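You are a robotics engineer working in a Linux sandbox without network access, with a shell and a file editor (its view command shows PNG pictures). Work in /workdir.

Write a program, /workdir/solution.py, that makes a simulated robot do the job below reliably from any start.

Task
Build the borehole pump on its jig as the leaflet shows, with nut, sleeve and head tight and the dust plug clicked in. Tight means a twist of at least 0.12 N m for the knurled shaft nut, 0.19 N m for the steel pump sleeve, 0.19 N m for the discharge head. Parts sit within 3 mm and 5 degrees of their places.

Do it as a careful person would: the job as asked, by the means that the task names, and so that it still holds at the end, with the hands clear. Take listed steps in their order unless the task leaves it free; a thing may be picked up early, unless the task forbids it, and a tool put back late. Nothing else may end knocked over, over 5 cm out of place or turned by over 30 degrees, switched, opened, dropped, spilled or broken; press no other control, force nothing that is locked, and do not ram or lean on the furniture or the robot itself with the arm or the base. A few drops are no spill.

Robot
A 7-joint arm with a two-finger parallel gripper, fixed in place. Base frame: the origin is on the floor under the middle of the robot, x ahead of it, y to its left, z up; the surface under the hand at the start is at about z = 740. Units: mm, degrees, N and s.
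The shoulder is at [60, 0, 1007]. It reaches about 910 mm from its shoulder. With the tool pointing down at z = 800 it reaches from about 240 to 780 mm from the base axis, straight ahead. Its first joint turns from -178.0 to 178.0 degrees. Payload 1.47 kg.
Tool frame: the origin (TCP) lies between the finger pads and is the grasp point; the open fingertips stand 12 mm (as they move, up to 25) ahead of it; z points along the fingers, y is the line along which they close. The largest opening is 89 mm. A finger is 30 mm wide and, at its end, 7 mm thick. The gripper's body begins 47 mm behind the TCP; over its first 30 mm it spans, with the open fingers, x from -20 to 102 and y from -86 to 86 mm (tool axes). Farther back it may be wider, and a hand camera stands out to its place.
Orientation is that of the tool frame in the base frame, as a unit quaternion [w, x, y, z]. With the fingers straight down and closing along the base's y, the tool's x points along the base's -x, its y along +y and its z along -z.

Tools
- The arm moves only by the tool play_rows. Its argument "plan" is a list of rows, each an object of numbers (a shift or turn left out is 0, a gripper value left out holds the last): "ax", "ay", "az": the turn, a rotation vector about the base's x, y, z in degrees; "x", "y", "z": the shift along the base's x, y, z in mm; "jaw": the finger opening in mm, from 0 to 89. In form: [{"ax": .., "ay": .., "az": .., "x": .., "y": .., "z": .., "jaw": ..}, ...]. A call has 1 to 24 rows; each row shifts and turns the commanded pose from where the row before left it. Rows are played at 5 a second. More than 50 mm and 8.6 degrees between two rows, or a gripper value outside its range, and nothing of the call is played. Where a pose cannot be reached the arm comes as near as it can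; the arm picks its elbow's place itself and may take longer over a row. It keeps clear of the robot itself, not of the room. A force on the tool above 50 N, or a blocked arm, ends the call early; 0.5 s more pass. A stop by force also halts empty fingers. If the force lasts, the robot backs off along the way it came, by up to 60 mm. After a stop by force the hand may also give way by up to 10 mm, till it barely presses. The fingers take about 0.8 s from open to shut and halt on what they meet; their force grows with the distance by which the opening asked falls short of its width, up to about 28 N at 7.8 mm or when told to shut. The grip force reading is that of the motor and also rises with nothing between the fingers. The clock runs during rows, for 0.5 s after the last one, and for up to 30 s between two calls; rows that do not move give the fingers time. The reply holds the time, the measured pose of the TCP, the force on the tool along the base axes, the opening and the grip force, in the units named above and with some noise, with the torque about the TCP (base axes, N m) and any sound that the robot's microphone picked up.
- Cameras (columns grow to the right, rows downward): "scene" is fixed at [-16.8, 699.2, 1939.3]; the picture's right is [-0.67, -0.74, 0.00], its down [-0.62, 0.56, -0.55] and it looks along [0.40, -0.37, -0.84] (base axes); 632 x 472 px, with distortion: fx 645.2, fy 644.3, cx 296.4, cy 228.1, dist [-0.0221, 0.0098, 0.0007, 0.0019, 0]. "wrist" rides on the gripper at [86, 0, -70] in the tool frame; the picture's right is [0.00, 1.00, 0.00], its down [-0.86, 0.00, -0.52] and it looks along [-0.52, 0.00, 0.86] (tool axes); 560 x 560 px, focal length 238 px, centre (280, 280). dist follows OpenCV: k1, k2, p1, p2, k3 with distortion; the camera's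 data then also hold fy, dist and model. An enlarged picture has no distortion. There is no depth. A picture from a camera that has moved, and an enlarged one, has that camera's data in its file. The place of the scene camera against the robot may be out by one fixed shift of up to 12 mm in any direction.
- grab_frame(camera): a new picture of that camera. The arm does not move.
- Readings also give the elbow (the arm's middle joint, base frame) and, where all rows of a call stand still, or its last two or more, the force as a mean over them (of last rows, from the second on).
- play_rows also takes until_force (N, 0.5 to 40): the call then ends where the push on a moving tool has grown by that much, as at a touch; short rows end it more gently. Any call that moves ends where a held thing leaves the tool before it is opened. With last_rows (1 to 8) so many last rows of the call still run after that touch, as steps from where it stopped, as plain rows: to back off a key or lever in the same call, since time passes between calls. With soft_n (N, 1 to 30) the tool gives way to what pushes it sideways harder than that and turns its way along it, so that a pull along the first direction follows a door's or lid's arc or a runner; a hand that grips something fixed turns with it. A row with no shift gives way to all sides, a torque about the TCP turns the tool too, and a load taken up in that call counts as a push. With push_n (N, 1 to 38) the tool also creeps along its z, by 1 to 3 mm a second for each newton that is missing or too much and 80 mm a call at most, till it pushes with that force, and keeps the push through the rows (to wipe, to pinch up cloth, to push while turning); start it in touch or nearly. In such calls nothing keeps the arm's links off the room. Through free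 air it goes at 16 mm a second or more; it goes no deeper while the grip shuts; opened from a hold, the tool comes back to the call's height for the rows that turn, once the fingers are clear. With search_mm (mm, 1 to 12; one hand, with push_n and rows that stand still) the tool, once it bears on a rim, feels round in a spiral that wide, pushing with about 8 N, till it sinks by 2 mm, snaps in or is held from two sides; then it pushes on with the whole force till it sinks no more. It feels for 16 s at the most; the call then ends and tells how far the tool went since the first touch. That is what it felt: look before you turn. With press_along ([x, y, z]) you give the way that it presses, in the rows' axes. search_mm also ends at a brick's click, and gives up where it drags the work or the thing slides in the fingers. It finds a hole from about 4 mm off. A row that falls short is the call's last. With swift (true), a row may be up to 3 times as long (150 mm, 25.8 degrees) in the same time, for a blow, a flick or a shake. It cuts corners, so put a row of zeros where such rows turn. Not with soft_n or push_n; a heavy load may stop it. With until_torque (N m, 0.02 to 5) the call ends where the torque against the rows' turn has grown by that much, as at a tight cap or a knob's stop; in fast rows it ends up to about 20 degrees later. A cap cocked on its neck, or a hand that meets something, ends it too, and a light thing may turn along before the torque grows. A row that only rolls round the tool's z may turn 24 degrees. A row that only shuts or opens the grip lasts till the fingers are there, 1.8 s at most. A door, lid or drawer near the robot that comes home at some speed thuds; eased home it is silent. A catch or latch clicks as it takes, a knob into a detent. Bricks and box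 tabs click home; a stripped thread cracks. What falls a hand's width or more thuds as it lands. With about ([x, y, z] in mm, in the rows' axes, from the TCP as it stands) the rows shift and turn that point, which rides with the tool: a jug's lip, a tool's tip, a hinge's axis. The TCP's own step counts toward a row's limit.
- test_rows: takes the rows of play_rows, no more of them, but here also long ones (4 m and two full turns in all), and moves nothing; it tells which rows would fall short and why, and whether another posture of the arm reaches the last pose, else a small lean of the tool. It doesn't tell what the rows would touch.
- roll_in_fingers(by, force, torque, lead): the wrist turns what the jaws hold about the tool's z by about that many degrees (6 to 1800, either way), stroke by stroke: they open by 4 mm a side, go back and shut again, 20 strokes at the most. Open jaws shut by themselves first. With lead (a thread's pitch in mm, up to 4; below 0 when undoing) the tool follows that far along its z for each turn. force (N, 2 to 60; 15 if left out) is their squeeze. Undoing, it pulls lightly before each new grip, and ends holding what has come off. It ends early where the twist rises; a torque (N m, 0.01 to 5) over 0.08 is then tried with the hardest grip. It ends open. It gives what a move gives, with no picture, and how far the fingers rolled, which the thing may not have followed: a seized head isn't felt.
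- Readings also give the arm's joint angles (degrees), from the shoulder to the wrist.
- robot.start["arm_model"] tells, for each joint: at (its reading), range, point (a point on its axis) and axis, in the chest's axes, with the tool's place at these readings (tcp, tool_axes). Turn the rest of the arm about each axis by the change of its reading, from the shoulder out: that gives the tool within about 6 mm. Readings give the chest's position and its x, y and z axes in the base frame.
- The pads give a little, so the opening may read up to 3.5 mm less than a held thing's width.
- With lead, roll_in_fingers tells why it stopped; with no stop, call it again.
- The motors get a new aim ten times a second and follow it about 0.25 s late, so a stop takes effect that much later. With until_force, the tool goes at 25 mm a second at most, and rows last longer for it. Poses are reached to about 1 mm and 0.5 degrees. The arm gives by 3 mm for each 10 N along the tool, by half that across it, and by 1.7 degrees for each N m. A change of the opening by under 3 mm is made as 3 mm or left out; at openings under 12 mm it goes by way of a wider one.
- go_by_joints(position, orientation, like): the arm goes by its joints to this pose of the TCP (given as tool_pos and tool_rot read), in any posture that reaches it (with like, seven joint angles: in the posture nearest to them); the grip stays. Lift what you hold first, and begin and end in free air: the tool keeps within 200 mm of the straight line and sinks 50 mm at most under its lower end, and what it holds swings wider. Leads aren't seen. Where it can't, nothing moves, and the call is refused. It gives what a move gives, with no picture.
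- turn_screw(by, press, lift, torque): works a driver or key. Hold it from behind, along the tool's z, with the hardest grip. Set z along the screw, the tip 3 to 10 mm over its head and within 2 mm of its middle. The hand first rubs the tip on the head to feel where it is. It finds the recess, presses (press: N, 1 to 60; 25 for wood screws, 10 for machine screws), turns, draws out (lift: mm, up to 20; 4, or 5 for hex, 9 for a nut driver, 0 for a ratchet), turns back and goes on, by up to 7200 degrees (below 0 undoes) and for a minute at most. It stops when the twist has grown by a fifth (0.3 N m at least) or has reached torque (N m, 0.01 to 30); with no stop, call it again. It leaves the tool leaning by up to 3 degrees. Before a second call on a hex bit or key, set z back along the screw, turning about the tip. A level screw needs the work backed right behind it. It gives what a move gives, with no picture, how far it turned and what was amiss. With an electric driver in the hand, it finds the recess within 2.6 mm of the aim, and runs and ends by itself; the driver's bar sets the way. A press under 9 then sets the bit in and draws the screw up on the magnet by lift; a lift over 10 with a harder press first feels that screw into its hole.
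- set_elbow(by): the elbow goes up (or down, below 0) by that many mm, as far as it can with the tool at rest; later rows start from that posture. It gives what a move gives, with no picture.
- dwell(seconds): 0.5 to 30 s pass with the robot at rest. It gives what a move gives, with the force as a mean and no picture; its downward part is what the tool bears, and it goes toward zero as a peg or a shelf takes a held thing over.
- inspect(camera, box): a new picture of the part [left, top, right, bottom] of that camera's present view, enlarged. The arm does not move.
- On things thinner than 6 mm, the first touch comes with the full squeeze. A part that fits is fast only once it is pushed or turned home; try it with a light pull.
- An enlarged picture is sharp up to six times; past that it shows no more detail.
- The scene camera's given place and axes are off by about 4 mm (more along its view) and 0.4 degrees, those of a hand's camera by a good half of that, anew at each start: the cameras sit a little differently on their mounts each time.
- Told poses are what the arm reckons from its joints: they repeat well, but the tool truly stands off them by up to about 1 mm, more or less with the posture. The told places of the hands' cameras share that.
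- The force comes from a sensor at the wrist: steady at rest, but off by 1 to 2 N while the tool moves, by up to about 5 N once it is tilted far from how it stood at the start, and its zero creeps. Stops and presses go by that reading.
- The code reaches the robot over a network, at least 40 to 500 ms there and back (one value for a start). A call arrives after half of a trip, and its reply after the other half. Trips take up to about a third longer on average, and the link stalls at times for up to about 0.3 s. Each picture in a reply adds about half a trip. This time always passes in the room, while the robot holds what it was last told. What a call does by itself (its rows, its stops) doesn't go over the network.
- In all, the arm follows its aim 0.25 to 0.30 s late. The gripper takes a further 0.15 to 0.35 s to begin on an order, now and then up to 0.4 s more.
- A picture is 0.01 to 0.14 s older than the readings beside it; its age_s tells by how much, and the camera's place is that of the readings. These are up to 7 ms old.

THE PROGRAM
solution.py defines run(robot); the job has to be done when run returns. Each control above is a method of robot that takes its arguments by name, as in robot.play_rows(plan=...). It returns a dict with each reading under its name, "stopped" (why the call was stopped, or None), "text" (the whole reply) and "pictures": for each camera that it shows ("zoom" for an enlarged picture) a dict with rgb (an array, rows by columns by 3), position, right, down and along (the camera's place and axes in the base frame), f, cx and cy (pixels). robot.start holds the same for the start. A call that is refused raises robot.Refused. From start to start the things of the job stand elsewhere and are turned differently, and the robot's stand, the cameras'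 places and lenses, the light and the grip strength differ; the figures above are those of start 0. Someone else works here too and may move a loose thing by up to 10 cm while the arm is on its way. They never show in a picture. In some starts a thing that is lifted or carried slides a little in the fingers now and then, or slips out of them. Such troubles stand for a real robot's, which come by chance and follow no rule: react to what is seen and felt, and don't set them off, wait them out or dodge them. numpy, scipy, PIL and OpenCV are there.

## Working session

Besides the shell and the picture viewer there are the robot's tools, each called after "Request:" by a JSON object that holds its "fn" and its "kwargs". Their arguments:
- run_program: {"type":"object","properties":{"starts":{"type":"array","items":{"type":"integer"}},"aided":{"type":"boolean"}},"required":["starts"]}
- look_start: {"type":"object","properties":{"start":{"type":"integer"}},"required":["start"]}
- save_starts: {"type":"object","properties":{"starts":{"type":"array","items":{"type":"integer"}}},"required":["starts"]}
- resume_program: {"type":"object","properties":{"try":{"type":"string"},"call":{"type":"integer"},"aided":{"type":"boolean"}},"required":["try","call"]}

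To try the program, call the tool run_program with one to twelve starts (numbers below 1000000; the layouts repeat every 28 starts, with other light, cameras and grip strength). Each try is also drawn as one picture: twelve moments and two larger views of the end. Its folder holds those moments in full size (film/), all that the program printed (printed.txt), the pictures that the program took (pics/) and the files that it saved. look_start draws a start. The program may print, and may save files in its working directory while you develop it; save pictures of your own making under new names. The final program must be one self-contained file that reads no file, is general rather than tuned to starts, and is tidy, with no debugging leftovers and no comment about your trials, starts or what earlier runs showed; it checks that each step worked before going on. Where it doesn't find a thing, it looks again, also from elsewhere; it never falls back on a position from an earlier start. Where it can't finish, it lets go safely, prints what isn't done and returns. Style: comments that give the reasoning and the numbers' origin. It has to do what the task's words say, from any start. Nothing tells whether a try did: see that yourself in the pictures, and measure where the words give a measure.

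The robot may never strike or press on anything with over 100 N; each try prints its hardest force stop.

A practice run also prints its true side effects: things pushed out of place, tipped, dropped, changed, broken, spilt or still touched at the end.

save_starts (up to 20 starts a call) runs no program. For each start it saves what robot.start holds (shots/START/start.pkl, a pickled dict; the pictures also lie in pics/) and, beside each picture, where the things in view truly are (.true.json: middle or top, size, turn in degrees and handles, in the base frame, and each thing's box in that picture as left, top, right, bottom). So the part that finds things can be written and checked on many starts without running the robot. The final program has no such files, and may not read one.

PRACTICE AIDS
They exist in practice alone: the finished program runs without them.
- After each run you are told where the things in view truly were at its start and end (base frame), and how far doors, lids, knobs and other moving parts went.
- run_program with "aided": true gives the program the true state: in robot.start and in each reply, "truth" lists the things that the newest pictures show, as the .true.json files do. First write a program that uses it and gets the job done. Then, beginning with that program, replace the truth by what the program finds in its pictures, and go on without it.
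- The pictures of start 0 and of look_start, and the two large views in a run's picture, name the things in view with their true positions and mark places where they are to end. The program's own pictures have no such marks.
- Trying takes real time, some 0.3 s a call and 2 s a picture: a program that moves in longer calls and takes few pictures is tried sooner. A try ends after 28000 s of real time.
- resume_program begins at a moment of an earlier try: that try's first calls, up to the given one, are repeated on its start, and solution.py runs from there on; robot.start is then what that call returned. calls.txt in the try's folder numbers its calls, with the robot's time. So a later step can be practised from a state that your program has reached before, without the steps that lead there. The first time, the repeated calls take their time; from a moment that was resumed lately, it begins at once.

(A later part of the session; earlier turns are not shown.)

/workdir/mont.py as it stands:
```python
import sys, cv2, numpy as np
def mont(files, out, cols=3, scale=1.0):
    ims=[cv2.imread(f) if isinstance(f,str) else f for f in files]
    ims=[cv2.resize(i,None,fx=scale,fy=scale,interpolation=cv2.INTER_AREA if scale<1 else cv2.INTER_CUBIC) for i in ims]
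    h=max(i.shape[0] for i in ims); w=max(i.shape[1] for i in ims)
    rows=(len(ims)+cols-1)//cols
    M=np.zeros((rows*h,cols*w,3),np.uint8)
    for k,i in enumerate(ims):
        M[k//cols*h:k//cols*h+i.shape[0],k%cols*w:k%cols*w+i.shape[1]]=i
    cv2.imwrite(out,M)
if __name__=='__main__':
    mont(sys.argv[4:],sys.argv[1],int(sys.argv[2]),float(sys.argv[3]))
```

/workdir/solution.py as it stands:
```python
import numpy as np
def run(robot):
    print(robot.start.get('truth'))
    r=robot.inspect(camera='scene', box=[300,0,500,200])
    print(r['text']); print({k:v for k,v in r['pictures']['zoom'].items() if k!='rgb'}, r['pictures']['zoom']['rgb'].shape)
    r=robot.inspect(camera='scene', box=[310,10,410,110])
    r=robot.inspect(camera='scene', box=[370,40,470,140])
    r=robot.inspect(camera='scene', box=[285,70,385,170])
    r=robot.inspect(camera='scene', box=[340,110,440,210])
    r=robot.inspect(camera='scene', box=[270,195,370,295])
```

View /tmp/a.png

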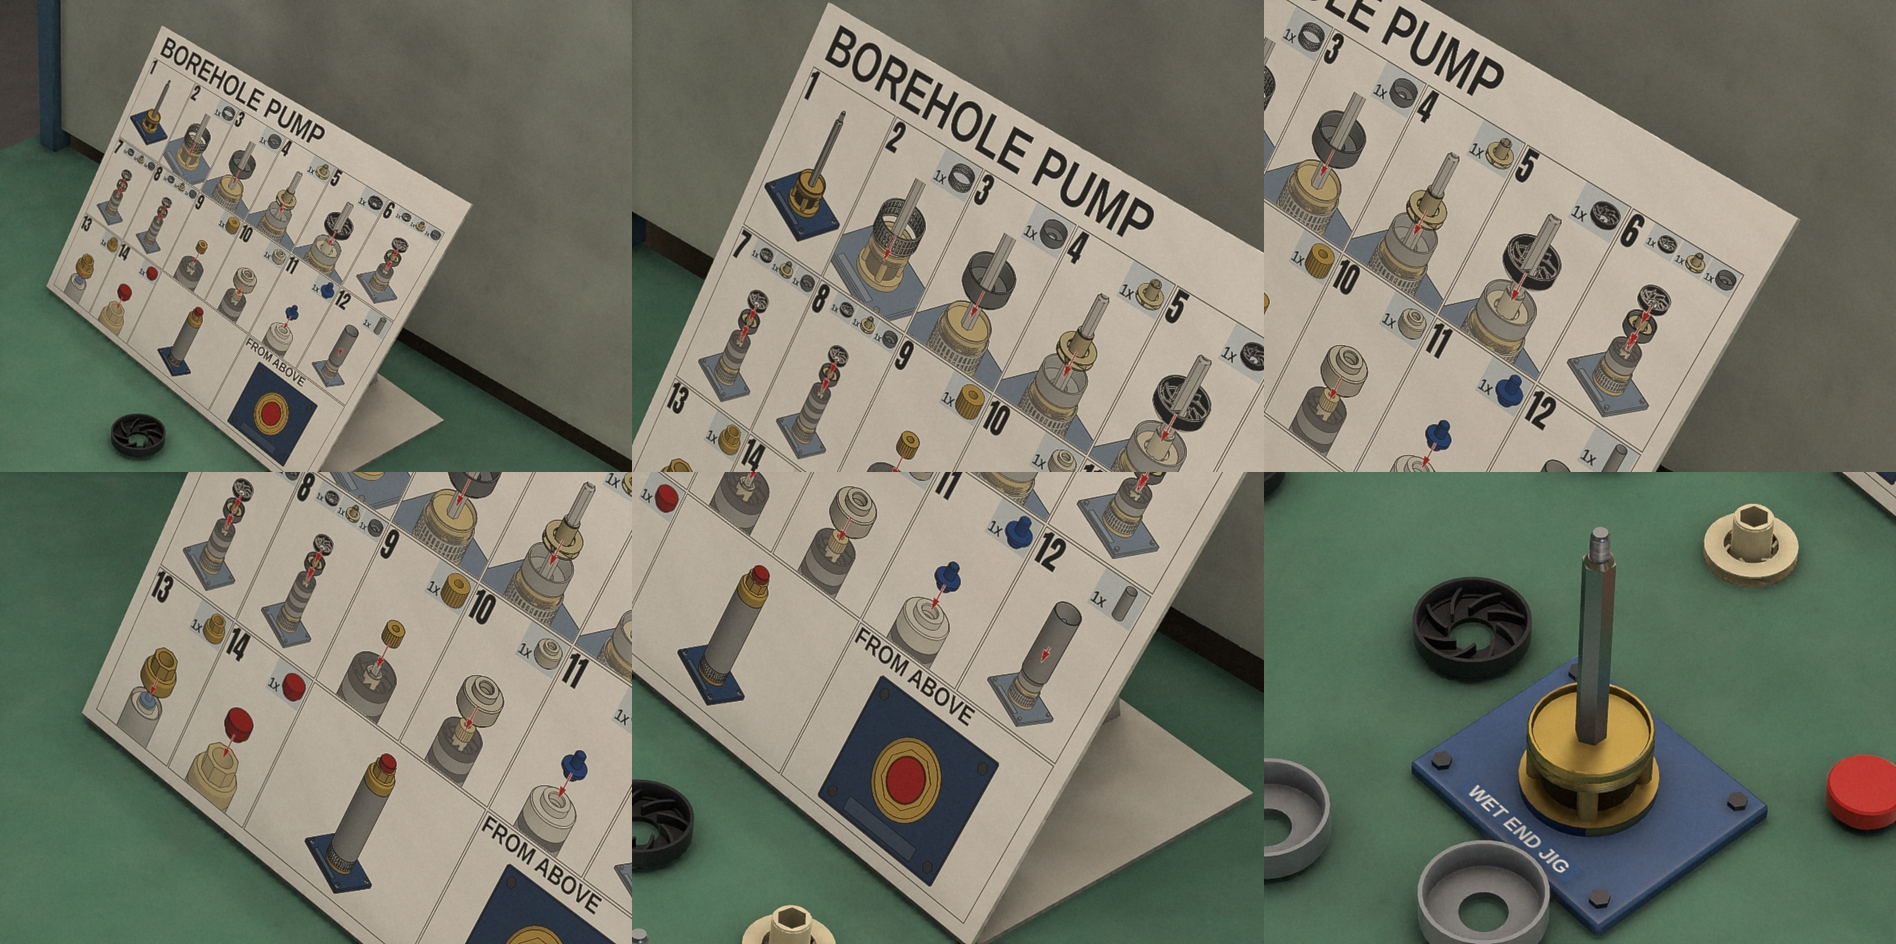

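View /workdir/runs/002_start2/film.png

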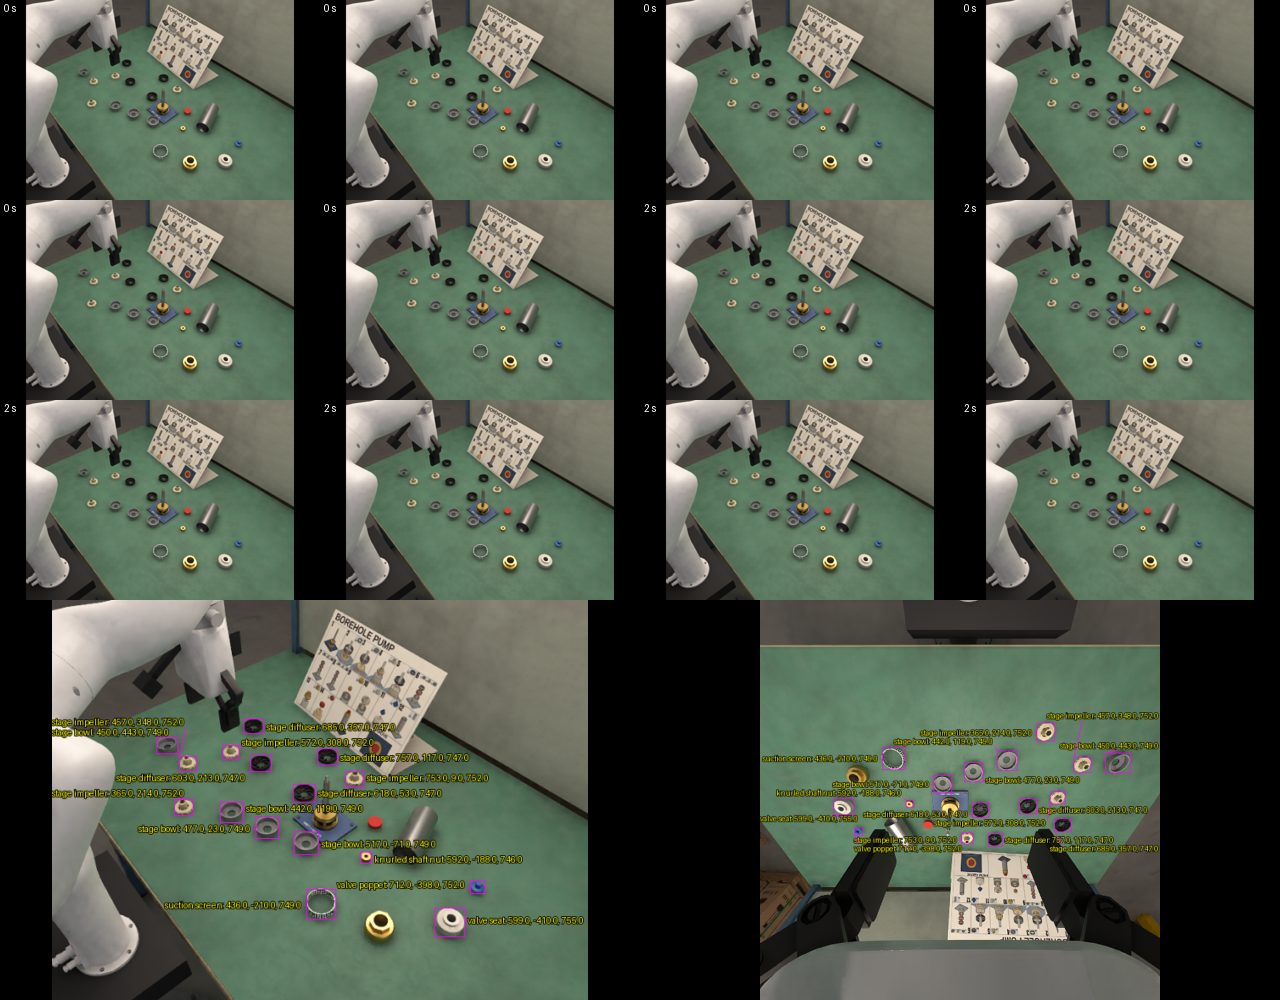

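```bash
cd /workdir; python3 - <<'E'
import json,pickle,numpy as np
for s in range(14):
    d={}
    for c in ('scene','wrist'):
        for t in json.load(open(f'/workdir/shots/{s}/pics/000_{c}.true.json'))['things']:
            d[(t['name'],tuple(t.get('centre',t.get('top',[]))))]=t
    st=pickle.load(open(f'shots/{s}/start.pkl','rb'))
    P=np.array([t['centre'] for t in d.values()])
    sh=np.array(st['arm_model']['point'][0])+st['chest position']
    r=np.hypot(*(P[:,:2]-sh[:2]).T)
    print(s,st['tool_pos'],st['tool_rot'],sh,'z',set(t['foot_top_z'][0] for t in d.values()),'tilt',set(t['tilt'] for t in d.values()),'r',np.sort(r).round()[[0,-4,-3,-2,-1]],P.min(0)[:2],P.max(0)[:2], st['pictures']['scene']['position'], st['pictures']['wrist']['f'], st['pictures']['wrist']['rgb'].shape,st['pictures']['scene']['rgb'].shape)
E
python3 mont.py /tmp/a.png 4 0.75 shots/{6,7,8,9,10,11,12,13}/pics/000_scene.png
```

```text
0 [476.5, 241.5, 1117.3] [0.001, 0.0, 1.0, 0.0] [ 6.0000e+01 -1.0000e-01  1.0069e+03] z {740.0} tilt {0} r [353. 690. 693. 708. 808.] [ 338. -270.] [751. 461.] [ -16.8  699.2 1939.3] 238.4 (560, 560, 3) (472, 632, 3)
1 [342.7, 401.8, 1131.2] [0.0, 0.0, 1.0, 0.0] [ 6.010e+01 -1.000e-01  1.007e+03] z {740.0} tilt {0} r [369. 715. 802. 824. 857.] [ 298. -171.] [870. 524.] [ 370.6 -597.2 1738.6] 238.4 (560, 560, 3) (472, 632, 3)
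2 [366.0, -15.7, 1166.6] [0.0, -0.002, 1.0, 0.0] [  60.2    0.  1006.9] z {740.0} tilt {0} r [372. 693. 707. 720. 764.] [ 365. -410.] [757. 443.] [  81.4 -578.8 1611.7] 238.4 (560, 560, 3) (472, 632, 3)
3 [389.0, -42.0, 1107.0] [0.0, 0.0, 1.0, 0.0] [6.0100e+01 1.0000e-01 1.0069e+03] z {740.0} tilt {0} r [441. 722. 742. 781. 840.] [314. -52.] [763. 642.] [ 103.7 1216.3 1770.6] 238.4 (560, 560, 3) (472, 632, 3)
4 [359.8, -128.5, 1151.2] [0.0, 0.0, 1.0, 0.0] [  60.1    0.  1007.2] z {740.0} tilt {0} r [343. 686. 712. 759. 763.] [ 319. -464.] [778. 408.] [ 350.5  549.2 1728.4] 238.4 (560, 560, 3) (472, 632, 3)
5 [408.7, -217.0, 1092.9] [0.0, 0.0, 1.0, 0.0] [  60.     0.  1007.1] z {740.0} tilt {0} r [367. 724. 759. 764. 812.] [ 352. -347.] [769. 511.] [ 335.7  867.8 1553.4] 238.4 (560, 560, 3) (472, 632, 3)
6 [386.0, -25.5, 1107.5] [0.0, 0.0, 1.0, 0.0] [  59.8    0.  1006.8] z {740.0} tilt {0} r [307. 651. 708. 715. 802.] [ 358. -489.] [737. 454.] [ 467.6  609.3 1735.8] 238.4 (560, 560, 3) (472, 632, 3)
7 [406.9, 72.2, 1150.9] [0.0, 0.0, 1.0, 0.0] [  60.1    0.  1007. ] z {740.0} tilt {0} r [292. 689. 689. 761. 786.] [ 277. -236.] [699. 552.] [  78.6 1013.1 1918.1] 238.4 (560, 560, 3) (472, 632, 3)
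8 [388.1, 49.4, 1132.3] [0.0, 0.0, 1.0, 0.0] [6.0100e+01 2.0000e-01 1.0071e+03] z {740.0} tilt {0} r [271. 663. 705. 714. 752.] [ 327. -294.] [711. 490.] [ -11.1 1018.9 1647.1] 238.4 (560, 560, 3) (472, 632, 3)
9 [407.4, 70.3, 1128.3] [0.0, 0.0, 1.0, 0.0] [  60.     0.  1006.9] z {740.0} tilt {0} r [314. 620. 698. 739. 756.] [ 331. -571.] [724. 378.] [  96.6 -625.7 1818.9] 238.4 (560, 560, 3) (472, 632, 3)
10 [344.1, -376.1, 1166.7] [0.001, -0.001, 1.0, 0.0] [  60.    0. 1007.] z {740.0} tilt {0} r [309. 713. 770. 788. 839.] [ 348. -589.] [850. 354.] [ 291.5  486.2 1717.6] 238.4 (560, 560, 3) (472, 632, 3)
11 [375.6, 135.4, 1093.9] [0.0, -0.001, 1.0, 0.0] [ 6.020e+01 -2.000e-01  1.007e+03] z {740.0} tilt {0} r [365. 700. 716. 729. 766.] [ 364. -392.] [748. 561.] [ 360.8  825.7 1631.9] 238.4 (560, 560, 3) (472, 632, 3)
12 [377.9, 263.7, 1125.6] [0.0, 0.0, 1.0, 0.0] [  60.     0.  1006.9] z {740.0} tilt {0} r [266. 695. 705. 721. 776.] [ 299. -461.] [758. 425.] [ 125.4 -642.6 1641.5] 238.4 (560, 560, 3) (472, 632, 3)
13 [391.1, 6.9, 1137.1] [0.0, 0.001, 1.0, 0.0] [  60.1    0.  1007.1] z {740.0} tilt {0} r [275. 650. 690. 699. 778.] [ 262. -372.] [737. 461.] [-247.6 1247.9 2028.6] 238.4 (560, 560, 3) (472, 632, 3)
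```

View /tmp/a.png

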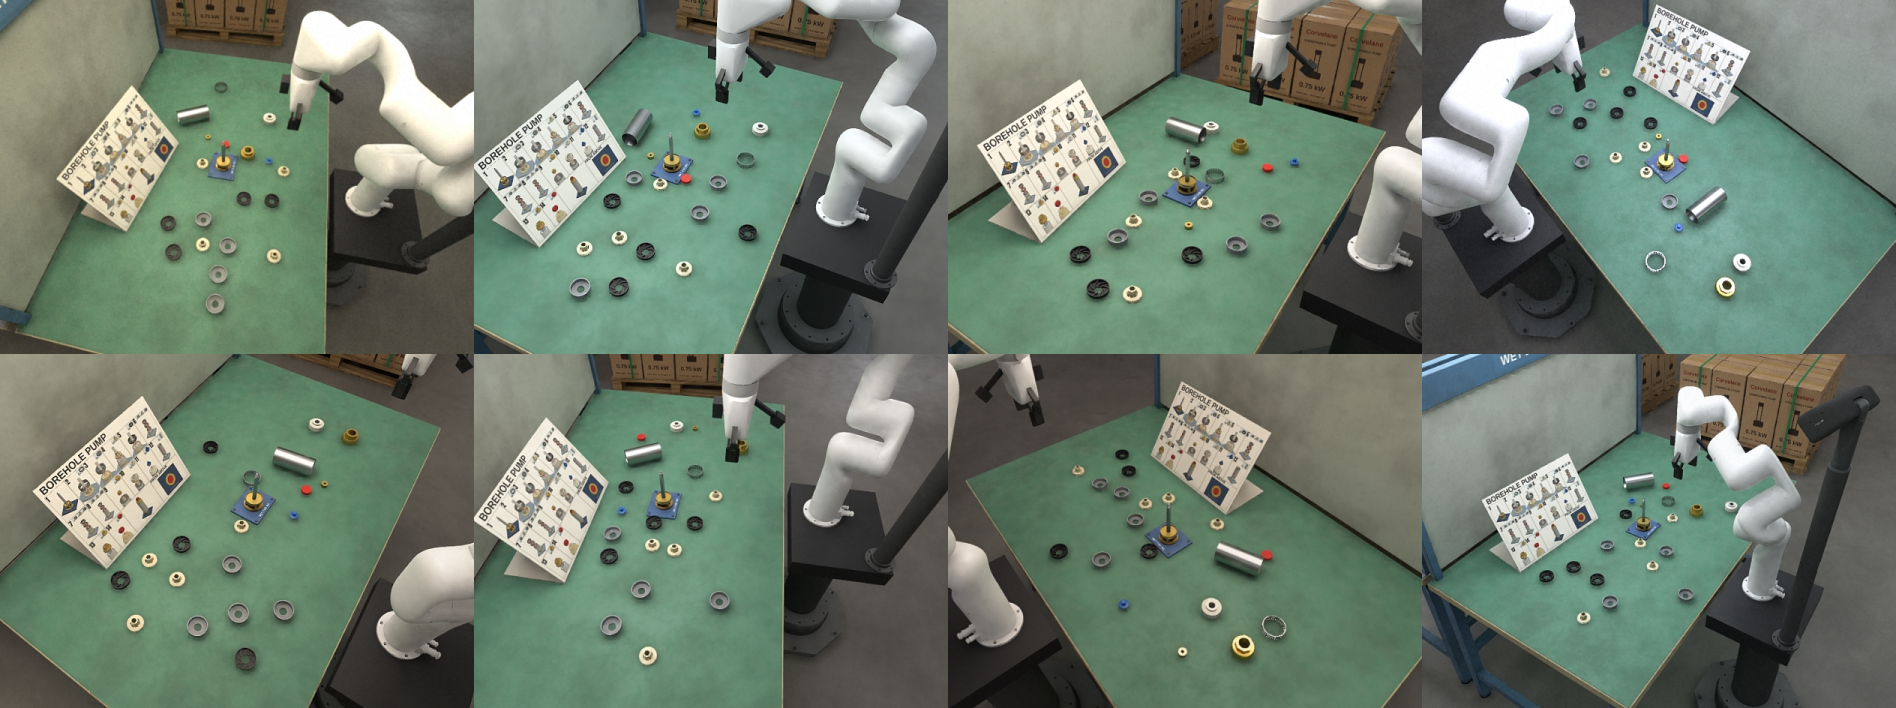

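```bash
mkdir -p /workdir/dev; cd /workdir/dev; cat > xlib.py <<'E'
import time, math, pickle
import numpy as np, cv2
from scipy.spatial.transform import Rotation as Rot
np.set_printoptions(precision=2, suppress=True, linewidth=170)
def q2R(q): return Rot.from_quat([q[1],q[2],q[3],q[0]]).as_matrix()
def R2q(R):
    q=Rot.from_matrix(R).as_quat(); return [float(q[3]),float(q[0]),float(q[1]),float(q[2])]
def rv(v): return Rot.from_rotvec(np.asarray(v,float),degrees=True).as_matrix()
def vr(R): return Rot.from_matrix(R).as_rotvec(degrees=True)
DOWN=np.diag([-1.,1,-1])
def ori(yaw,tilt=0): return rv([0,0,yaw])@rv([0,-tilt,0])@DOWN
CAMP=np.array([86.,0,-70])
class Arm:
    def __init__(s,robot):
        s.r=robot; s.up(robot.start); s.jaw=89
    def up(s,r):
        s.last=r
        if 'tool_pos' in r:
            s.p=np.array(r['tool_pos'],float); s.R=q2R(r['tool_rot']); s.q=np.array(r['joint angles'])
        return r
    def show(s,tag=''):
        r=s.last
        print(tag,'t',r['t'],'p',s.p,'rot',vr(s.R@DOWN.T),'F',r['ft_force'],'T',r['wrist_torque'],'w',r['gripper_width'],'g',r['grasp_force'],'stop',r['stopped'],'q',s.q)
    def play(s,rows,**k):
        return s.up(s.r.play_rows(plan=rows,**k))
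    def rows(s,d,w,step=40,ang=8,jaw=None):
        n=max(1,int(math.ceil(max(np.linalg.norm(d)/step,np.linalg.norm(w)/ang))))
        row=dict(x=d[0]/n,y=d[1]/n,z=d[2]/n,ax=w[0]/n,ay=w[1]/n,az=w[2]/n)
        row={k:float(v) for k,v in row.items()}
        if jaw is not None: row['jaw']=float(jaw)
        return [dict(row) for _ in range(n)]
    def go(s,p,R=None,step=40,jaw=None,**k):
        R=s.R if R is None else R
        rows=s.rows(np.asarray(p,float)-s.p,vr(R@s.R.T),step,jaw=jaw)
        for i in range(0,len(rows),24):
            r=s.play(rows[i:i+24],**k)
            if r['stopped']: break
        return r
    def by(s,d,w=(0,0,0),step=40,ang=8,**k):
        return s.play(s.rows(np.asarray(d,float),np.asarray(w,float),step,ang),**k)
    def grip(s,j):
        return s.play([dict(jaw=float(j))])
    def pix(s,P):
        c=s.p+s.R@CAMP; v=s.R.T@(np.asarray(P,float)-c)
        x=v[1]; y=v@[-.8554,0,-.518]; z=v@[-.518,0,.8554]
        return 280+238.4*x/z,280+238.4*y/z,z
    def zoom(s,P,rad):
        u,v,z=s.pix(P); h=max(rad*238.4/z*math.sqrt(1+((u-280)**2+(v-280)**2)/238.4**2),46.7)
        b=[int(round(x)) for x in (u-h,v-h,u+h,v+h)]
        b=[min(max(x,0),560) for x in b]
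        return s.r.inspect(camera='wrist',box=b)['pictures']['zoom']
    def aim(s,P,yaw,tilt,dist,**k):
        R=ori(yaw,tilt); al=R@np.array([-.518,0,.8554])
        return s.go(np.asarray(P,float)-al*dist-R@CAMP,R,**k)
E
cat > mk.sh <<'E'
#!/bin/bash
cd /workdir/dev; cat "$@" > ../solution.py
E
chmod +x mk.sh
cat > e1.py <<'E'
def run(robot):
    a=Arm(robot)
    t0=time.time()
    r=a.go([450,0,1100],ori(0)); a.show(); print(r['text'],list(r['pictures']),time.time()-t0)
    print([k for k in dir(robot) if not k.startswith('_')])
    r=a.by([0,0,0]); a.show()
    r=a.by([0,0,0]); a.show()
    # leaflet
    a.go([640,120,1020],ori(5,25)); a.show()
    t0=time.time()
    robot.grab_frame(camera='wrist'); print(time.time()-t0)
    for P,rad in (([436,-210,749],40),([599,-410,755],40),([712,-398,752],25),([592,-188,746],20),([450,443,749],40),([365,214,752],35)):
        yaw=math.degrees(math.atan2(P[1],P[0]-60))
        a.go([a.p[0],a.p[1],1020])
        R=ori(yaw,0); a.go([P[0],P[1],1020] if P[0]<700 else [640,-350,1020],R)
        a.aim(P,yaw,0,190); a.show(); a.zoom(P,rad)
        a.aim(P,yaw,30,190); a.show(); a.zoom(P,rad)
    a.go([a.p[0],a.p[1],1020])
E
./mk.sh xlib.py e1.py
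```

```text
(no output)
```

Request:
{"fn": "run_program", "kwargs": {"starts": [2]}}

```text
start 2: the program ran to its end; ended at 62 s after 42 calls; force stops 0; side effects: none; picture: runs/003_start2/film.png
truly, at the start (base frame, mm): suction screen middle [436.0, -210.0, 749.0], turned -39.0 degrees; stage bowl middle [517.0, -71.0, 749.0], turned 144.0 degrees; stage impeller middle [753.0, 9.0, 752.0], turned 134.0 degrees; stage diffuser middle [603.0, 213.0, 747.0], turned 169.0 degrees; stage bowl middle [477.0, 23.0, 749.0], turned -27.0 degrees; stage impeller middle [572.0, 308.0, 752.0], turned -68.0 degrees; stage diffuser middle [618.0, 53.0, 747.0], turned 101.0 degrees; stage bowl middle [450.0, 443.0, 749.0], turned -63.0 degrees; stage impeller middle [365.0, 214.0, 752.0], turned 125.0 degrees; stage diffuser middle [757.0, 117.0, 747.0], turned -96.0 degrees; stage bowl middle [442.0, 119.0, 749.0], turned 103.0 degrees; stage impeller middle [457.0, 348.0, 752.0], turned 135.0 degrees; stage diffuser middle [685.0, 357.0, 747.0], turned 169.0 degrees; valve seat middle [599.0, -410.0, 755.0], turned 133.0 degrees; valve poppet middle [712.0, -398.0, 752.0], turned -169.0 degrees; knurled shaft nut middle [592.0, -188.0, 746.0], turned -10.0 degrees
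truly, at the end (base frame, mm): suction screen middle [436.0, -210.0, 749.0], turned -39.0 degrees; stage bowl middle [517.0, -71.0, 749.0], turned 144.0 degrees; stage impeller middle [753.0, 9.0, 752.0], turned 134.0 degrees; stage diffuser middle [603.0, 213.0, 747.0], turned 169.0 degrees; stage bowl middle [477.0, 23.0, 749.0], turned -27.0 degrees; stage impeller middle [572.0, 308.0, 752.0], turned -68.0 degrees; stage diffuser middle [618.0, 53.0, 747.0], turned 101.0 degrees; stage bowl middle [450.0, 443.0, 749.0], turned -63.0 degrees; stage impeller middle [365.0, 214.0, 752.0], turned 125.0 degrees; stage diffuser middle [757.0, 117.0, 747.0], turned -96.0 degrees; stage bowl middle [442.0, 119.0, 749.0], turned 103.0 degrees; stage impeller middle [457.0, 348.0, 752.0], turned 135.0 degrees; stage diffuser middle [685.0, 357.0, 747.0], turned 169.0 degrees; valve seat middle [599.0, -410.0, 755.0], turned 133.0 degrees; valve poppet middle [712.0, -398.0, 752.0], turned -169.0 degrees; knurled shaft nut middle [592.0, -188.0, 746.0], turned -10.0 degrees
[  66.7  -30.6  -49.6  111.1  -22.8   89.9 -158.7]
 t 3.2 p [ 450.1   -0.5 1100.1] rot [0.   0.   0.23] F [0.0, -0.1, 0.4] T [0.02, 0.0, 0.0] w 88.8 g 0.0 stop None q [  66.7  -30.5  -49.6  111.1  -22.8   89.9 -158.7]
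 t 5.3 p [ 639.5  120.  1020.5] rot [  0.92 -24.61   4.62] F [0.0, -0.2, 0.1] T [0.03, 0.01, 0.01] w 88.8 g 0.1 stop None q [  59.6    7.8  -49.1  110.7    4.3   39.8 -175.3]
0.7196042537689209
 t 11.2 p [ 425.9 -203.4  841.3] rot [  0.12  -0.12 -29.07] F [0.2, 0.0, 0.3] T [0.0, 0.03, 0.01] w 88.8 g 0.0 stop None q [  68.6  -14.1  -97.4  137.1  -20.8   42.9 -164.5]
 t 13.8 p [ 386.9 -182.6  823.3] rot [ -8.09 -29.32 -28.97] F [0.0, -0.2, 0.5] T [0.04, 0.03, 0.02] w 88.8 g 0.0 stop None q [  34.   -25.5  -78.8  158.6 -103.3   15.4 -100.9]
 t 21.4 p [ 588.9 -402.3  847.5] rot [ -0.23  -0.12 -37.2 ] F [0.4, 0.0, -0.3] T [0.03, 0.06, 0.0] w 88.8 g 0.0 stop None q [ 113.6  -57.1 -128.9   68.3  -43.3   73.1 -160.1]
 t 24.1 p [ 554.6 -374.6  829.4] rot [ -9.32 -28.77 -36.32] F [0.0, -0.1, 0.3] T [0.04, 0.01, 0.0] w 88.8 g 0.1 stop None q [  97.1  -37.7 -134.3  113.1  -69.6   20.2 -130.5]
 t 29.0 p [ 656.6 -364.9  957.9] rot [ -0.58  -1.16 -31.8 ] F [0.1, 0.1, 0.2] T [-0.02, 0.01, 0.0] w 88.8 g 0.1 stop None q [ 139.3  -65.7 -129.4   23.2  -45.9   97.4 -171.1]
 t 31.1 p [ 664.  -367.3  827.6] rot [ -8.22 -29.22 -30.52] F [0.5, 0.4, 0.9] T [0.0, 0.12, -0.04] w 88.8 g 0.2 stop None q [ 106.7  -56.3 -126.3   91.1  -74.3   34.9 -136.9]
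 t 36.8 p [ 580.4 -182.9  838.5] rot [  0.23   0.23 -19.34] F [0.2, 0.1, 0.2] T [-0.03, 0.03, 0.01] w 88.8 g 0.1 stop None q [ 105.8  -48.9 -111.4  103.6  -50.4   65.2 -148.5]
 t 38.6 p [ 537.5 -169.1  820. ] rot [ -4.78 -29.58 -19.22] F [0.2, -0.1, 0.3] T [0.02, 0.05, -0.01] w 88.8 g 0.1 stop None q [  89.6  -31.5 -115.6  134.6  -91.4   19.1 -111.4]
 t 46.9 p [441.8 433.3 840.3] rot [ 0.35  0.12 48.67] F [-0.1, 0.7, 0.2] T [-0.09, -0.02, 0.01] w 88.8 g 0.2 stop None q [  32.1   29.8   19.1   99.9  -11.4   52.2 -172.7]
 t 48.9 p [411.9 400.1 823.2] rot [ 12.42 -28.53  47.51] F [0.1, 0.0, 0.2] T [0.0, 0.02, 0.02] w 88.8 g 0.0 stop None q [  44.2   15.6   -0.6  138.1  -29.9   -4.5 -154.5]
 t 56.1 p [354.5 206.7 843.9] rot [-0.23  0.12 35.17] F [0.0, 0.1, 0.4] T [-0.01, 0.01, 0.0] w 88.8 g 0.1 stop None q [ -64.9   44.1  101.6  145.1  -52.4   59.7 -140.6]
 t 58.4 p [318.4 181.3 826.2] rot [  9.42 -29.32  34.27] F [0.7, 0.0, 1.0] T [-0.01, 0.13, 0.03] w 88.8 g 0.1 stop None q [-113.2   27.8  124.9  170.2 -102.7   10.  -105.3]
```

```bash
cd /workdir; head -30 runs/003_start2/printed.txt; ls runs/003_start2/pics | grep png; python3 mont.py /tmp/a.png 4 0.8 runs/003_start2/pics/*zoom*.png
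```

```text
 t 1.3 p [ 450.3   -0.6 1100.1] rot [0.   0.34 0.23] F [0.2, 0.0, 0.4] T [0.01, 0.03, 0.01] w 88.8 g 0.1 stop None q [  66.9  -30.3  -49.9  110.9  -22.6   90.1 -158.9]
t: 1.3
tool_pos: [450.3, -0.6, 1100.1]
tool_rot: [-0.003, -0.002, 1.0, 0.0]
ft_force: [0.2, 0.0, 0.4]
wrist_torque: [0.01, 0.03, 0.01]
gripper_width: 88.8
grasp_force: 0.1
joint angles: [66.9, -30.3, -49.9, 110.9, -22.6, 90.1, -158.9]
elbow: [50.0, -124.9, 1277.0]
joints allow a turn about the tool's z of: [350.0, -60.0]
chest position: [0.2, 0.0, 1006.9]
chest axes: [[1.0, 0.0, 0.0], [0.0, 1.0, 0.0], [0.0, 0.0, 1.0]] [] 0.26270580291748047
['Refused', 'start']
 t 2.2 p [ 450.1   -0.4 1100. ] rot [0.   0.   0.23] F [0.0, -0.2, 0.1] T [0.03, 0.0, 0.0] w 88.8 g 0.0 stop None q [  66.7  -30.6  -49.6  111.1  -22.8   89.9 -158.7]
 t 3.2 p [ 450.1   -0.5 1100.1] rot [0.   0.   0.23] F [0.0, -0.1, 0.4] T [0.02, 0.0, 0.0] w 88.8 g 0.0 stop None q [  66.7  -30.5  -49.6  111.1  -22.8   89.9 -158.7]
 t 5.3 p [ 639.5  120.  1020.5] rot [  0.92 -24.61   4.62] F [0.0, -0.2, 0.1] T [0.03, 0.01, 0.01] w 88.8 g 0.1 stop None q [  59.6    7.8  -49.1  110.7    4.3   39.8 -175.3]
0.7196042537689209
 t 11.2 p [ 425.9 -203.4  841.3] rot [  0.12  -0.12 -29.07] F [0.2, 0.0, 0.3] T [0.0, 0.03, 0.01] w 88.8 g 0.0 stop None q [  68.6  -14.1  -97.4  137.1  -20.8   42.9 -164.5]
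 t 13.8 p [ 386.9 -182.6  823.3] rot [ -8.09 -29.32 -28.97] F [0.0, -0.2, 0.5] T [0.04, 0.03, 0.02] w 88.8 g 0.0 stop None q [  34.   -25.5  -78.8  158.6 -103.3   15.4 -100.9]
 t 21.4 p [ 588.9 -402.3  847.5] rot [ -0.23  -0.12 -37.2 ] F [0.4, 0.0, -0.3] T [0.03, 0.06, 0.0] w 88.8 g 0.0 stop None q [ 113.6  -57.1 -128.9   68.3  -43.3   73.1 -160.1]
 t 24.1 p [ 554.6 -374.6  829.4] rot [ -9.32 -28.77 -36.32] F [0.0, -0.1, 0.3] T [0.04, 0.01, 0.0] w 88.8 g 0.1 stop None q [  97.1  -37.7 -134.3  113.1  -69.6   20.2 -130.5]
 t 29.0 p [ 656.6 -364.9  957.9] rot [ -0.58  -1.16 -31.8 ] F [0.1, 0.1, 0.2] T [-0.02, 0.01, 0.0] w 88.8 g 0.1 stop None q [ 139.3  -65.7 -129.4   23.2  -45.9   97.4 -171.1]
 t 31.1 p [ 664.  -367.3  827.6] rot [ -8.22 -29.22 -30.52] F [0.5, 0.4, 0.9] T [0.0, 0.12, -0.04] w 88.8 g 0.2 stop None q [ 106.7  -56.3 -126.3   91.1  -74.3   34.9 -136.9]
 t 36.8 p [ 580.4 -182.9  838.5] rot [  0.23   0.23 -19.34] F [0.2, 0.1, 0.2] T [-0.03, 0.03, 0.01] w 88.8 g 0.1 stop None q [ 105.8  -48.9 -111.4  103.6  -50.4   65.2 -148.5]
 t 38.6 p [ 537.5 -169.1  820. ] rot [ -4.78 -29.58 -19.22] F [0.2, -0.1, 0.3] T [0.02, 0.05, -0.01] w 88.8 g 0.1 stop None q [  89.6  -31.5 -115.6  134.6  -91.4   19.1 -111.4]
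 t 46.9 p [441.8 433.3 840.3] rot [ 0.35  0.12 48.67] F [-0.1, 0.7, 0.2] T [-0.09, -0.02, 0.01] w 88.8 g 0.2 stop None q [  32.1   29.8   19.1   99.9  -11.4   52.2 -172.7]
 t 48.9 p [411.9 400.1 823.2] rot [ 12.42 -28.53  47.51] F [0.1, 0.0, 0.2] T [0.0, 0.02, 0.02] w 88.8 g 0.0 stop None q [  44.2   15.6   -0.6  138.1  -29.9   -4.5 -154.5]
 t 56.1 p [354.5 206.7 843.9] rot [-0.23  0.12 35.17] F [0.0, 0.1, 0.4] T [-0.01, 0.01, 0.0] w 88.8 g 0.1 stop None q [ -64.9   44.1  101.6  145.1  -52.4   59.7 -140.6]
 t 58.4 p [318.4 181.3 826.2] rot [  9.42 -29.32  34.27] F [0.7, 0.0, 1.0] T [-0.01, 0.13, 0.03] w 88.8 g 0.1 stop None q [-113.2   27.8  124.9  170.2 -102.7   10.  -105.3]
000_scene.png
000_wrist.png
006_wrist.png
011_zoom.png
013_zoom.png
018_zoom.png
020_zoom.png
025_zoom.png
027_zoom.png
033_zoom.png
035_zoom.png
040_zoom.png
042_zoom.png
047_zoom.png
050_zoom.png
```

View /tmp/a.png

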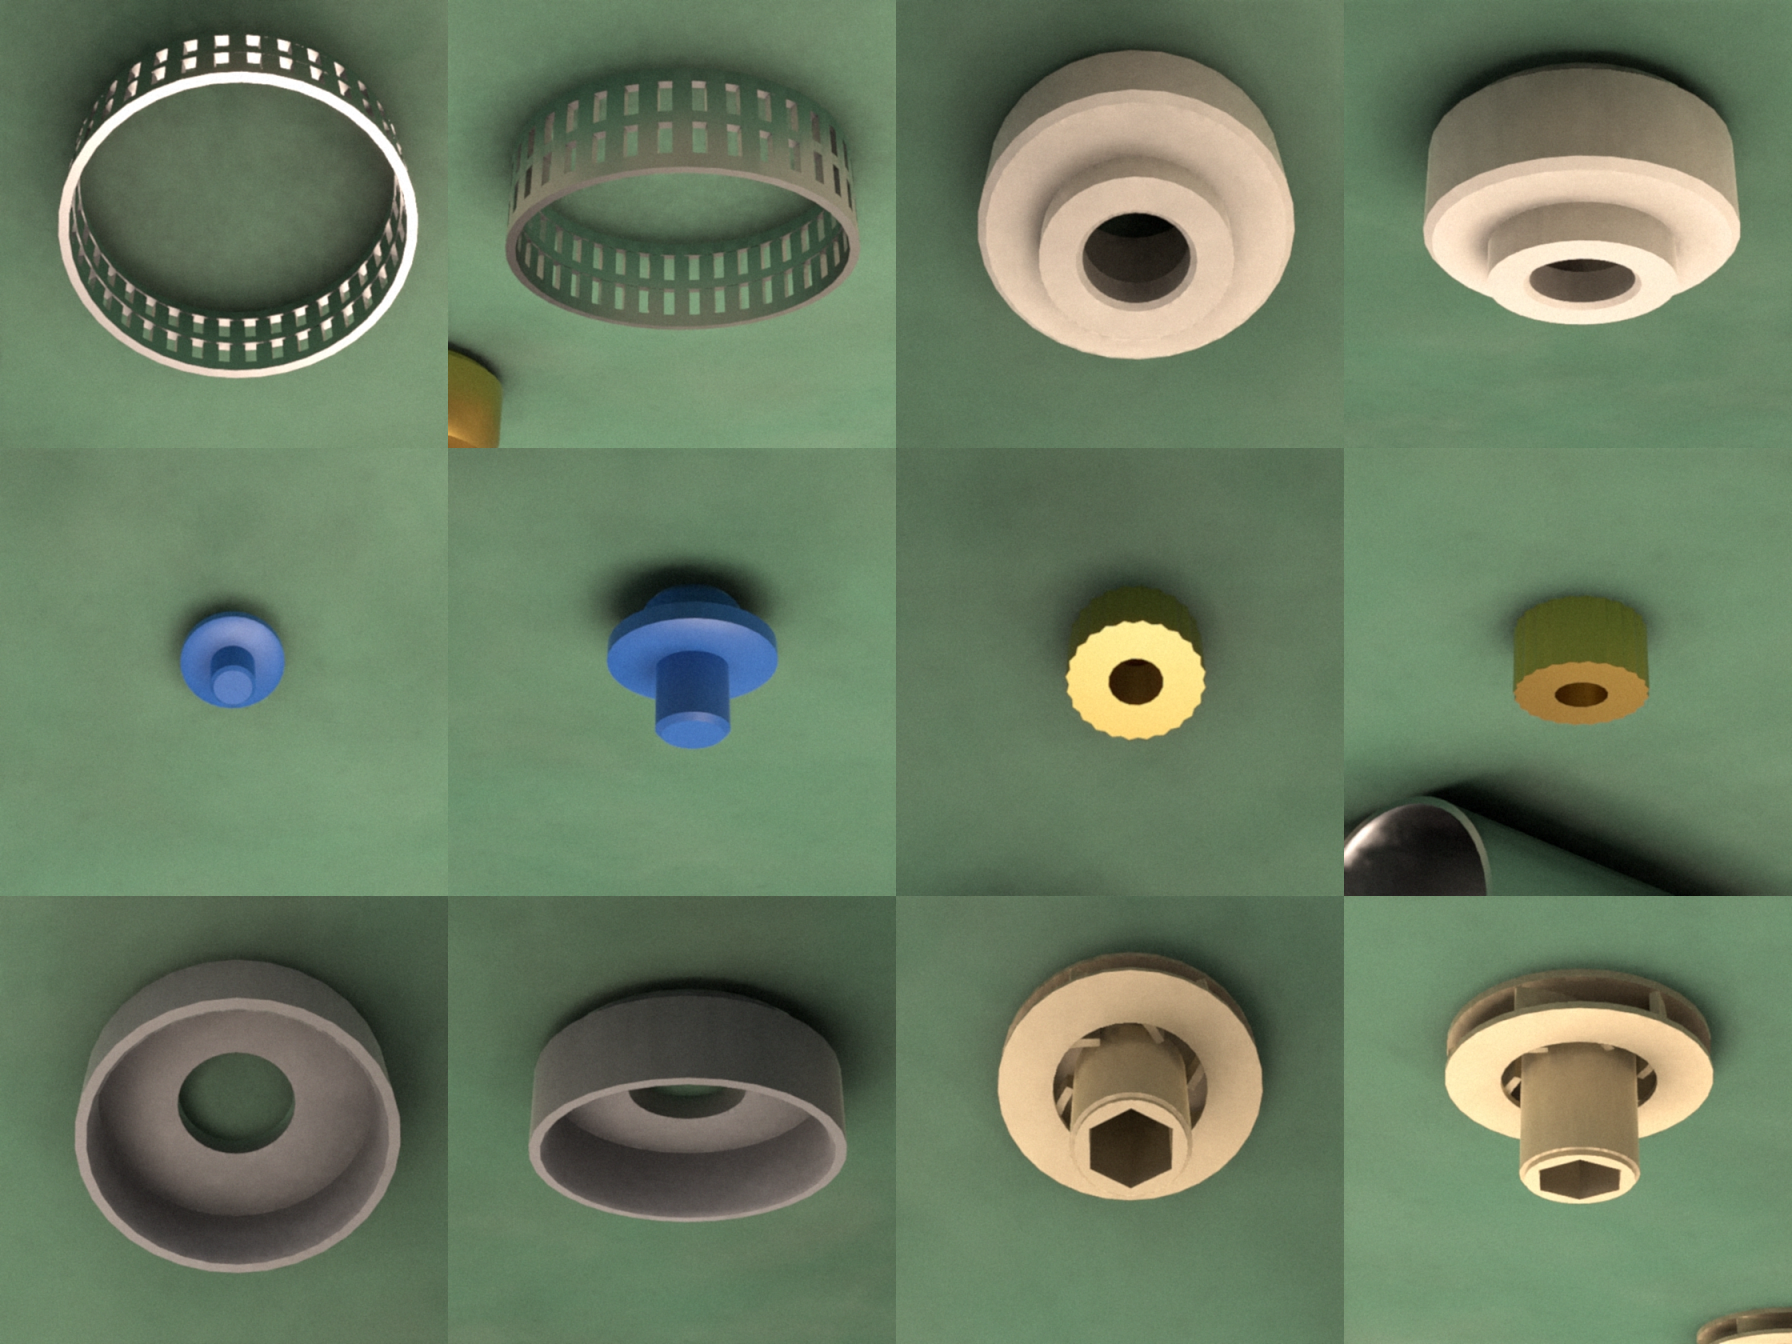

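```bash
cd /workdir/dev; cat > cam.py <<'E'
import json, numpy as np, cv2
def load(png):
    d=json.load(open(png[:-4]+'.json')); d={k:(np.array(v) if isinstance(v,list) else v) for k,v in d.items()}
    d['rgb']=cv2.imread(png)[:,:,::-1].copy(); return d
def ray(c,u,v):
    x=(u-c['cx'])/c['f']; y=(v-c['cy'])/c.get('fy',c['f'])
    return c['along']+x*c['right']+y*c['down']
def onz(c,u,v,z):
    d=ray(c,u,v); return c['position']+d*(z-c['position'][2])/d[2]
def proj(c,P):
    v=np.asarray(P,float)-c['position']; z=v@c['along']
    return np.stack([c['cx']+c['f']*(v@c['right'])/z,c['cy']+c.get('fy',c['f'])*(v@c['down'])/z],-1)
E
python3 - <<'E'
from cam import *
c=load('/workdir/shots/2/pics/000_scene.png')
for n,u,v,z in (('jig',322,250,780),('sleeve',428,277,770),('s0',416,297,770),('s1',440,254,770),('head',386,380,765),('plug',381,262,750),('nut',370,302,746),('l0',286,121,740),('l1',396,210,740)): print(n,onz(c,u,v,z))
E
```

```text
jig [614.99139564 -47.86658292 780.        ]
sleeve [ 727.16337614 -227.66859225  770.        ]
s0 [ 672.56275386 -243.92943723  770.        ]
s1 [ 791.73949568 -205.25182325  770.        ]
head [ 505.2469696  -321.94645711  765.        ]
plug [ 701.63415216 -131.38576792  750.        ]
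nut [ 614.24369531 -184.30423535  746.        ]
l0 [885.27369226 379.66141486 740.        ]
l1 [847.70889053 -43.33600235 740.        ]
```

```bash
cd /workdir/dev; cat > e2.py <<'E'
def run(robot):
    a=Arm(robot)
    r=a.up(robot.go_by_joints(position=[450,0,1100],orientation=R2q(ori(180)),like=[0,0,0,90,0,90,0])); a.show(); print(r['text'])
    J=[593,-51,800]
    a.aim(J,180,-31,330); a.show(); a.zoom(J,90); robot.grab_frame(camera='wrist')
    a.aim([593,-51,880],180,-31,170); a.show(); a.zoom([593,-51,880],30)
    a.go([600,-51,1000],ori(180,0)); a.show()
    a.aim(J,180,10,280); a.show(); a.zoom(J,90);a.zoom([593,-51,770],40);a.zoom([593,-51,880],30)
    a.go([600,-51,1000],ori(180,0)); a.show()
    for P,rad in (([484,-325,755],45),([680,-135,748],30),([603,213,747],35)):
        yaw=180+math.degrees(math.atan2(P[1],P[0]-60))
        a.go([a.p[0],a.p[1],1000])
        a.go([P[0]-30,P[1],1000],ori(yaw,0))
        a.aim(P,yaw,-25,200); a.show(); a.zoom(P,rad)
        a.go([a.p[0],a.p[1],900])
        a.go([a.p[0],a.p[1],900],ori(yaw-90,0))
        a.aim(P,yaw-90,30,200); a.show(); a.zoom(P,rad)
    a.go([a.p[0],a.p[1],1020])
    P=[705,-231,770]
    a.go([600,-231,1020],ori(160,0))
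    a.aim(P,165,-31,300); a.show(); a.zoom(P,100)
    a.go([600,-231,1020],ori(100,0))
    a.go([500,-261,950],ori(18,0))
    a.aim([650,-248,770],18,35,200); a.show(); a.zoom([650,-248,770],45)
    a.go([500,-261,1000],ori(18,0))
    a.go([620,160,1000],ori(90,0)); a.show()
    a.go([650,160,1000],ori(180,-75)); a.show()
    robot.grab_frame(camera='wrist')
E
./mk.sh xlib.py e2.py
```

```text
(no output)
```

Request:
{"fn": "run_program", "kwargs": {"starts": [2]}}

```text
start 2: the program ran to its end; ended at 79 s after 48 calls; force stops 0; side effects: none; picture: runs/004_start2/film.png
truly, at the start (base frame, mm): suction screen middle [436.0, -210.0, 749.0], turned -39.0 degrees; stage bowl middle [517.0, -71.0, 749.0], turned 144.0 degrees; stage impeller middle [753.0, 9.0, 752.0], turned 134.0 degrees; stage diffuser middle [603.0, 213.0, 747.0], turned 169.0 degrees; stage bowl middle [477.0, 23.0, 749.0], turned -27.0 degrees; stage impeller middle [572.0, 308.0, 752.0], turned -68.0 degrees; stage diffuser middle [618.0, 53.0, 747.0], turned 101.0 degrees; stage bowl middle [450.0, 443.0, 749.0], turned -63.0 degrees; stage impeller middle [365.0, 214.0, 752.0], turned 125.0 degrees; stage diffuser middle [757.0, 117.0, 747.0], turned -96.0 degrees; stage bowl middle [442.0, 119.0, 749.0], turned 103.0 degrees; stage impeller middle [457.0, 348.0, 752.0], turned 135.0 degrees; stage diffuser middle [685.0, 357.0, 747.0], turned 169.0 degrees; valve seat middle [599.0, -410.0, 755.0], turned 133.0 degrees; valve poppet middle [712.0, -398.0, 752.0], turned -169.0 degrees; knurled shaft nut middle [592.0, -188.0, 746.0], turned -10.0 degrees
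truly, at the end (base frame, mm): suction screen middle [436.0, -210.0, 749.0], turned -39.0 degrees; stage bowl middle [517.0, -71.0, 749.0], turned 144.0 degrees; stage impeller middle [753.0, 9.0, 752.0], turned 134.0 degrees; stage diffuser middle [603.0, 213.0, 747.0], turned 169.0 degrees; stage bowl middle [477.0, 23.0, 749.0], turned -27.0 degrees; stage impeller middle [572.0, 308.0, 752.0], turned -68.0 degrees; stage diffuser middle [618.0, 53.0, 747.0], turned 101.0 degrees; stage bowl middle [450.0, 443.0, 749.0], turned -63.0 degrees; stage impeller middle [365.0, 214.0, 752.0], turned 125.0 degrees; stage diffuser middle [757.0, 117.0, 747.0], turned -96.0 degrees; stage bowl middle [442.0, 119.0, 749.0], turned 103.0 degrees; stage impeller middle [457.0, 348.0, 752.0], turned 135.0 degrees; stage diffuser middle [685.0, 357.0, 747.0], turned 169.0 degrees; valve seat middle [599.0, -410.0, 755.0], turned 133.0 degrees; valve poppet middle [712.0, -398.0, 752.0], turned -169.0 degrees; knurled shaft nut middle [592.0, -188.0, 746.0], turned -10.0 degrees
0.0, 1.0]]
 t 5.4 p [ 556.5  -51.3 1026.7] rot [  47.65    0.18 -173.34] F [-0.3, -0.1, 0.5] T [0.02, -0.01, 0.01] w 88.8 g 0.0 stop None q [  1.2 -15.6  -7.6 135.2   3.1  29.8  -9.3]
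 t 7.4 p [555.9 -50.6 945.3] rot [-48.36   0.54 173.14] F [0.0, -0.2, 0.4] T [0.02, 0.05, 0.01] w 88.8 g 0.1 stop None q [  2.7  -8.6  -8.6 143.3   6.4  14.2 -11.8]
 t 9.2 p [599.9 -51.6 999.8] rot [   0.36    0.54 -179.88] F [-0.2, 0.0, 0.0] T [0.0, -0.03, 0.01] w 88.8 g 0.1 stop None q [ 1.4 12.9 -7.9 95.6  2.2 71.4 -7.1]
 t 11.4 p [680.5 -51.1 956.8] rot [ -16.      0.18 -179.06] F [0.1, 0.3, 0.0] T [-0.04, 0.03, 0.0] w 88.8 g 0.1 stop None q [-0.9 44.3 -6.9 53.3  3.7 92.7 -6.5]
 t 13.6 p [599.8 -50.3 999.3] rot [  0.     0.36 179.89] F [0.1, 0.0, -0.1] T [0.01, 0.03, 0.0] w 88.8 g 0.0 stop None q [ 1.7 13.  -7.9 95.5  1.7 71.5 -6.4]
 t 19.2 p [ 464.  -308.4  854.7] rot [-30.8   10.42 139.67] F [-0.1, -0.1, 0.2] T [0.03, 0.0, 0.0] w 88.8 g 0.0 stop None q [-15.8   6.9 -20.2 140.6  10.2   8.2  -7.6]
 t 25.5 p [ 443.6 -377.2  833.9] rot [ 13.56 -27.73  51.37] F [0.2, -0.2, 0.4] T [0.01, 0.04, 0.03] w 88.8 g 0.0 stop None q [-37.8  30.5 -20.5 101.7  42.1  67.4  47.8]
 t 32.9 p [ 653.5 -128.9  848.7] rot [-36.32   3.72 164.05] F [0.0, 0.1, 0.8] T [0.0, 0.05, 0.01] w 88.8 g 0.0 stop None q [-10.7  22.2  -1.4 119.    2.   13.9  -1.6]
 t 39.8 p [ 666.2 -198.1  826.3] rot [ 20.4  -25.53  75.7 ] F [0.0, 0.2, 0.3] T [-0.03, 0.0, 0.0] w 88.8 g 0.1 stop None q [-23.4  48.6  -6.9  71.4  35.9  73.2  59.2]
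 t 48.3 p [576.8 203.2 845.4] rot [  33.93    6.14 -155.13] F [0.1, 0.0, 0.3] T [0.02, 0.04, 0.02] w 88.8 g 0.0 stop None q [ 10.1  15.2  10.3 130.6 -11.6  10.    8.9]
 t 55.2 p [626.4 152.6 825.5] rot [ 29.   -20.02 108.93] F [0.0, 0.1, 0.1] T [-0.01, 0.0, 0.01] w 88.8 g 0.0 stop None q [-3.8 38.3 11.4 90.  24.5 63.1 60.6]
 t 62.6 p [ 669.4 -222.   965.9] rot [-44.07   5.51 159.58] F [-0.2, 0.0, 0.7] T [0.02, 0.02, 0.0] w 88.8 g 0.2 stop None q [-25.5  16.4   5.4 108.8   3.9  24.2  -8.9]
 t 70.3 p [ 580.7 -270.6  842.8] rot [  5.26 -34.71  17.41] F [0.4, -0.2, 0.8] T [0.02, 0.09, 0.03] w 88.8 g 0.1 stop None q [-30.4  22.1  -2.4 116.6  60.1  31.5  79.5]
 t 75.5 p [620.7 159.3 999.8] rot [-0.13  0.25 90.16] F [0.0, -0.1, 0.5] T [0.01, 0.0, 0.0] w 88.8 g 0.1 stop None q [  9.8  21.8   7.7  83.3  -3.1  75.3 107.6]
 t 79.0 p [649.4 160.2 999.2] rot [-108.98    0.    142.97] F [-0.4, 0.2, 0.9] T [0.02, 0.1, -0.03] w 88.8 g 0.0 stop None q [  17.1    5.3    1.4  125.5 -142.2   30.   151.2]
```

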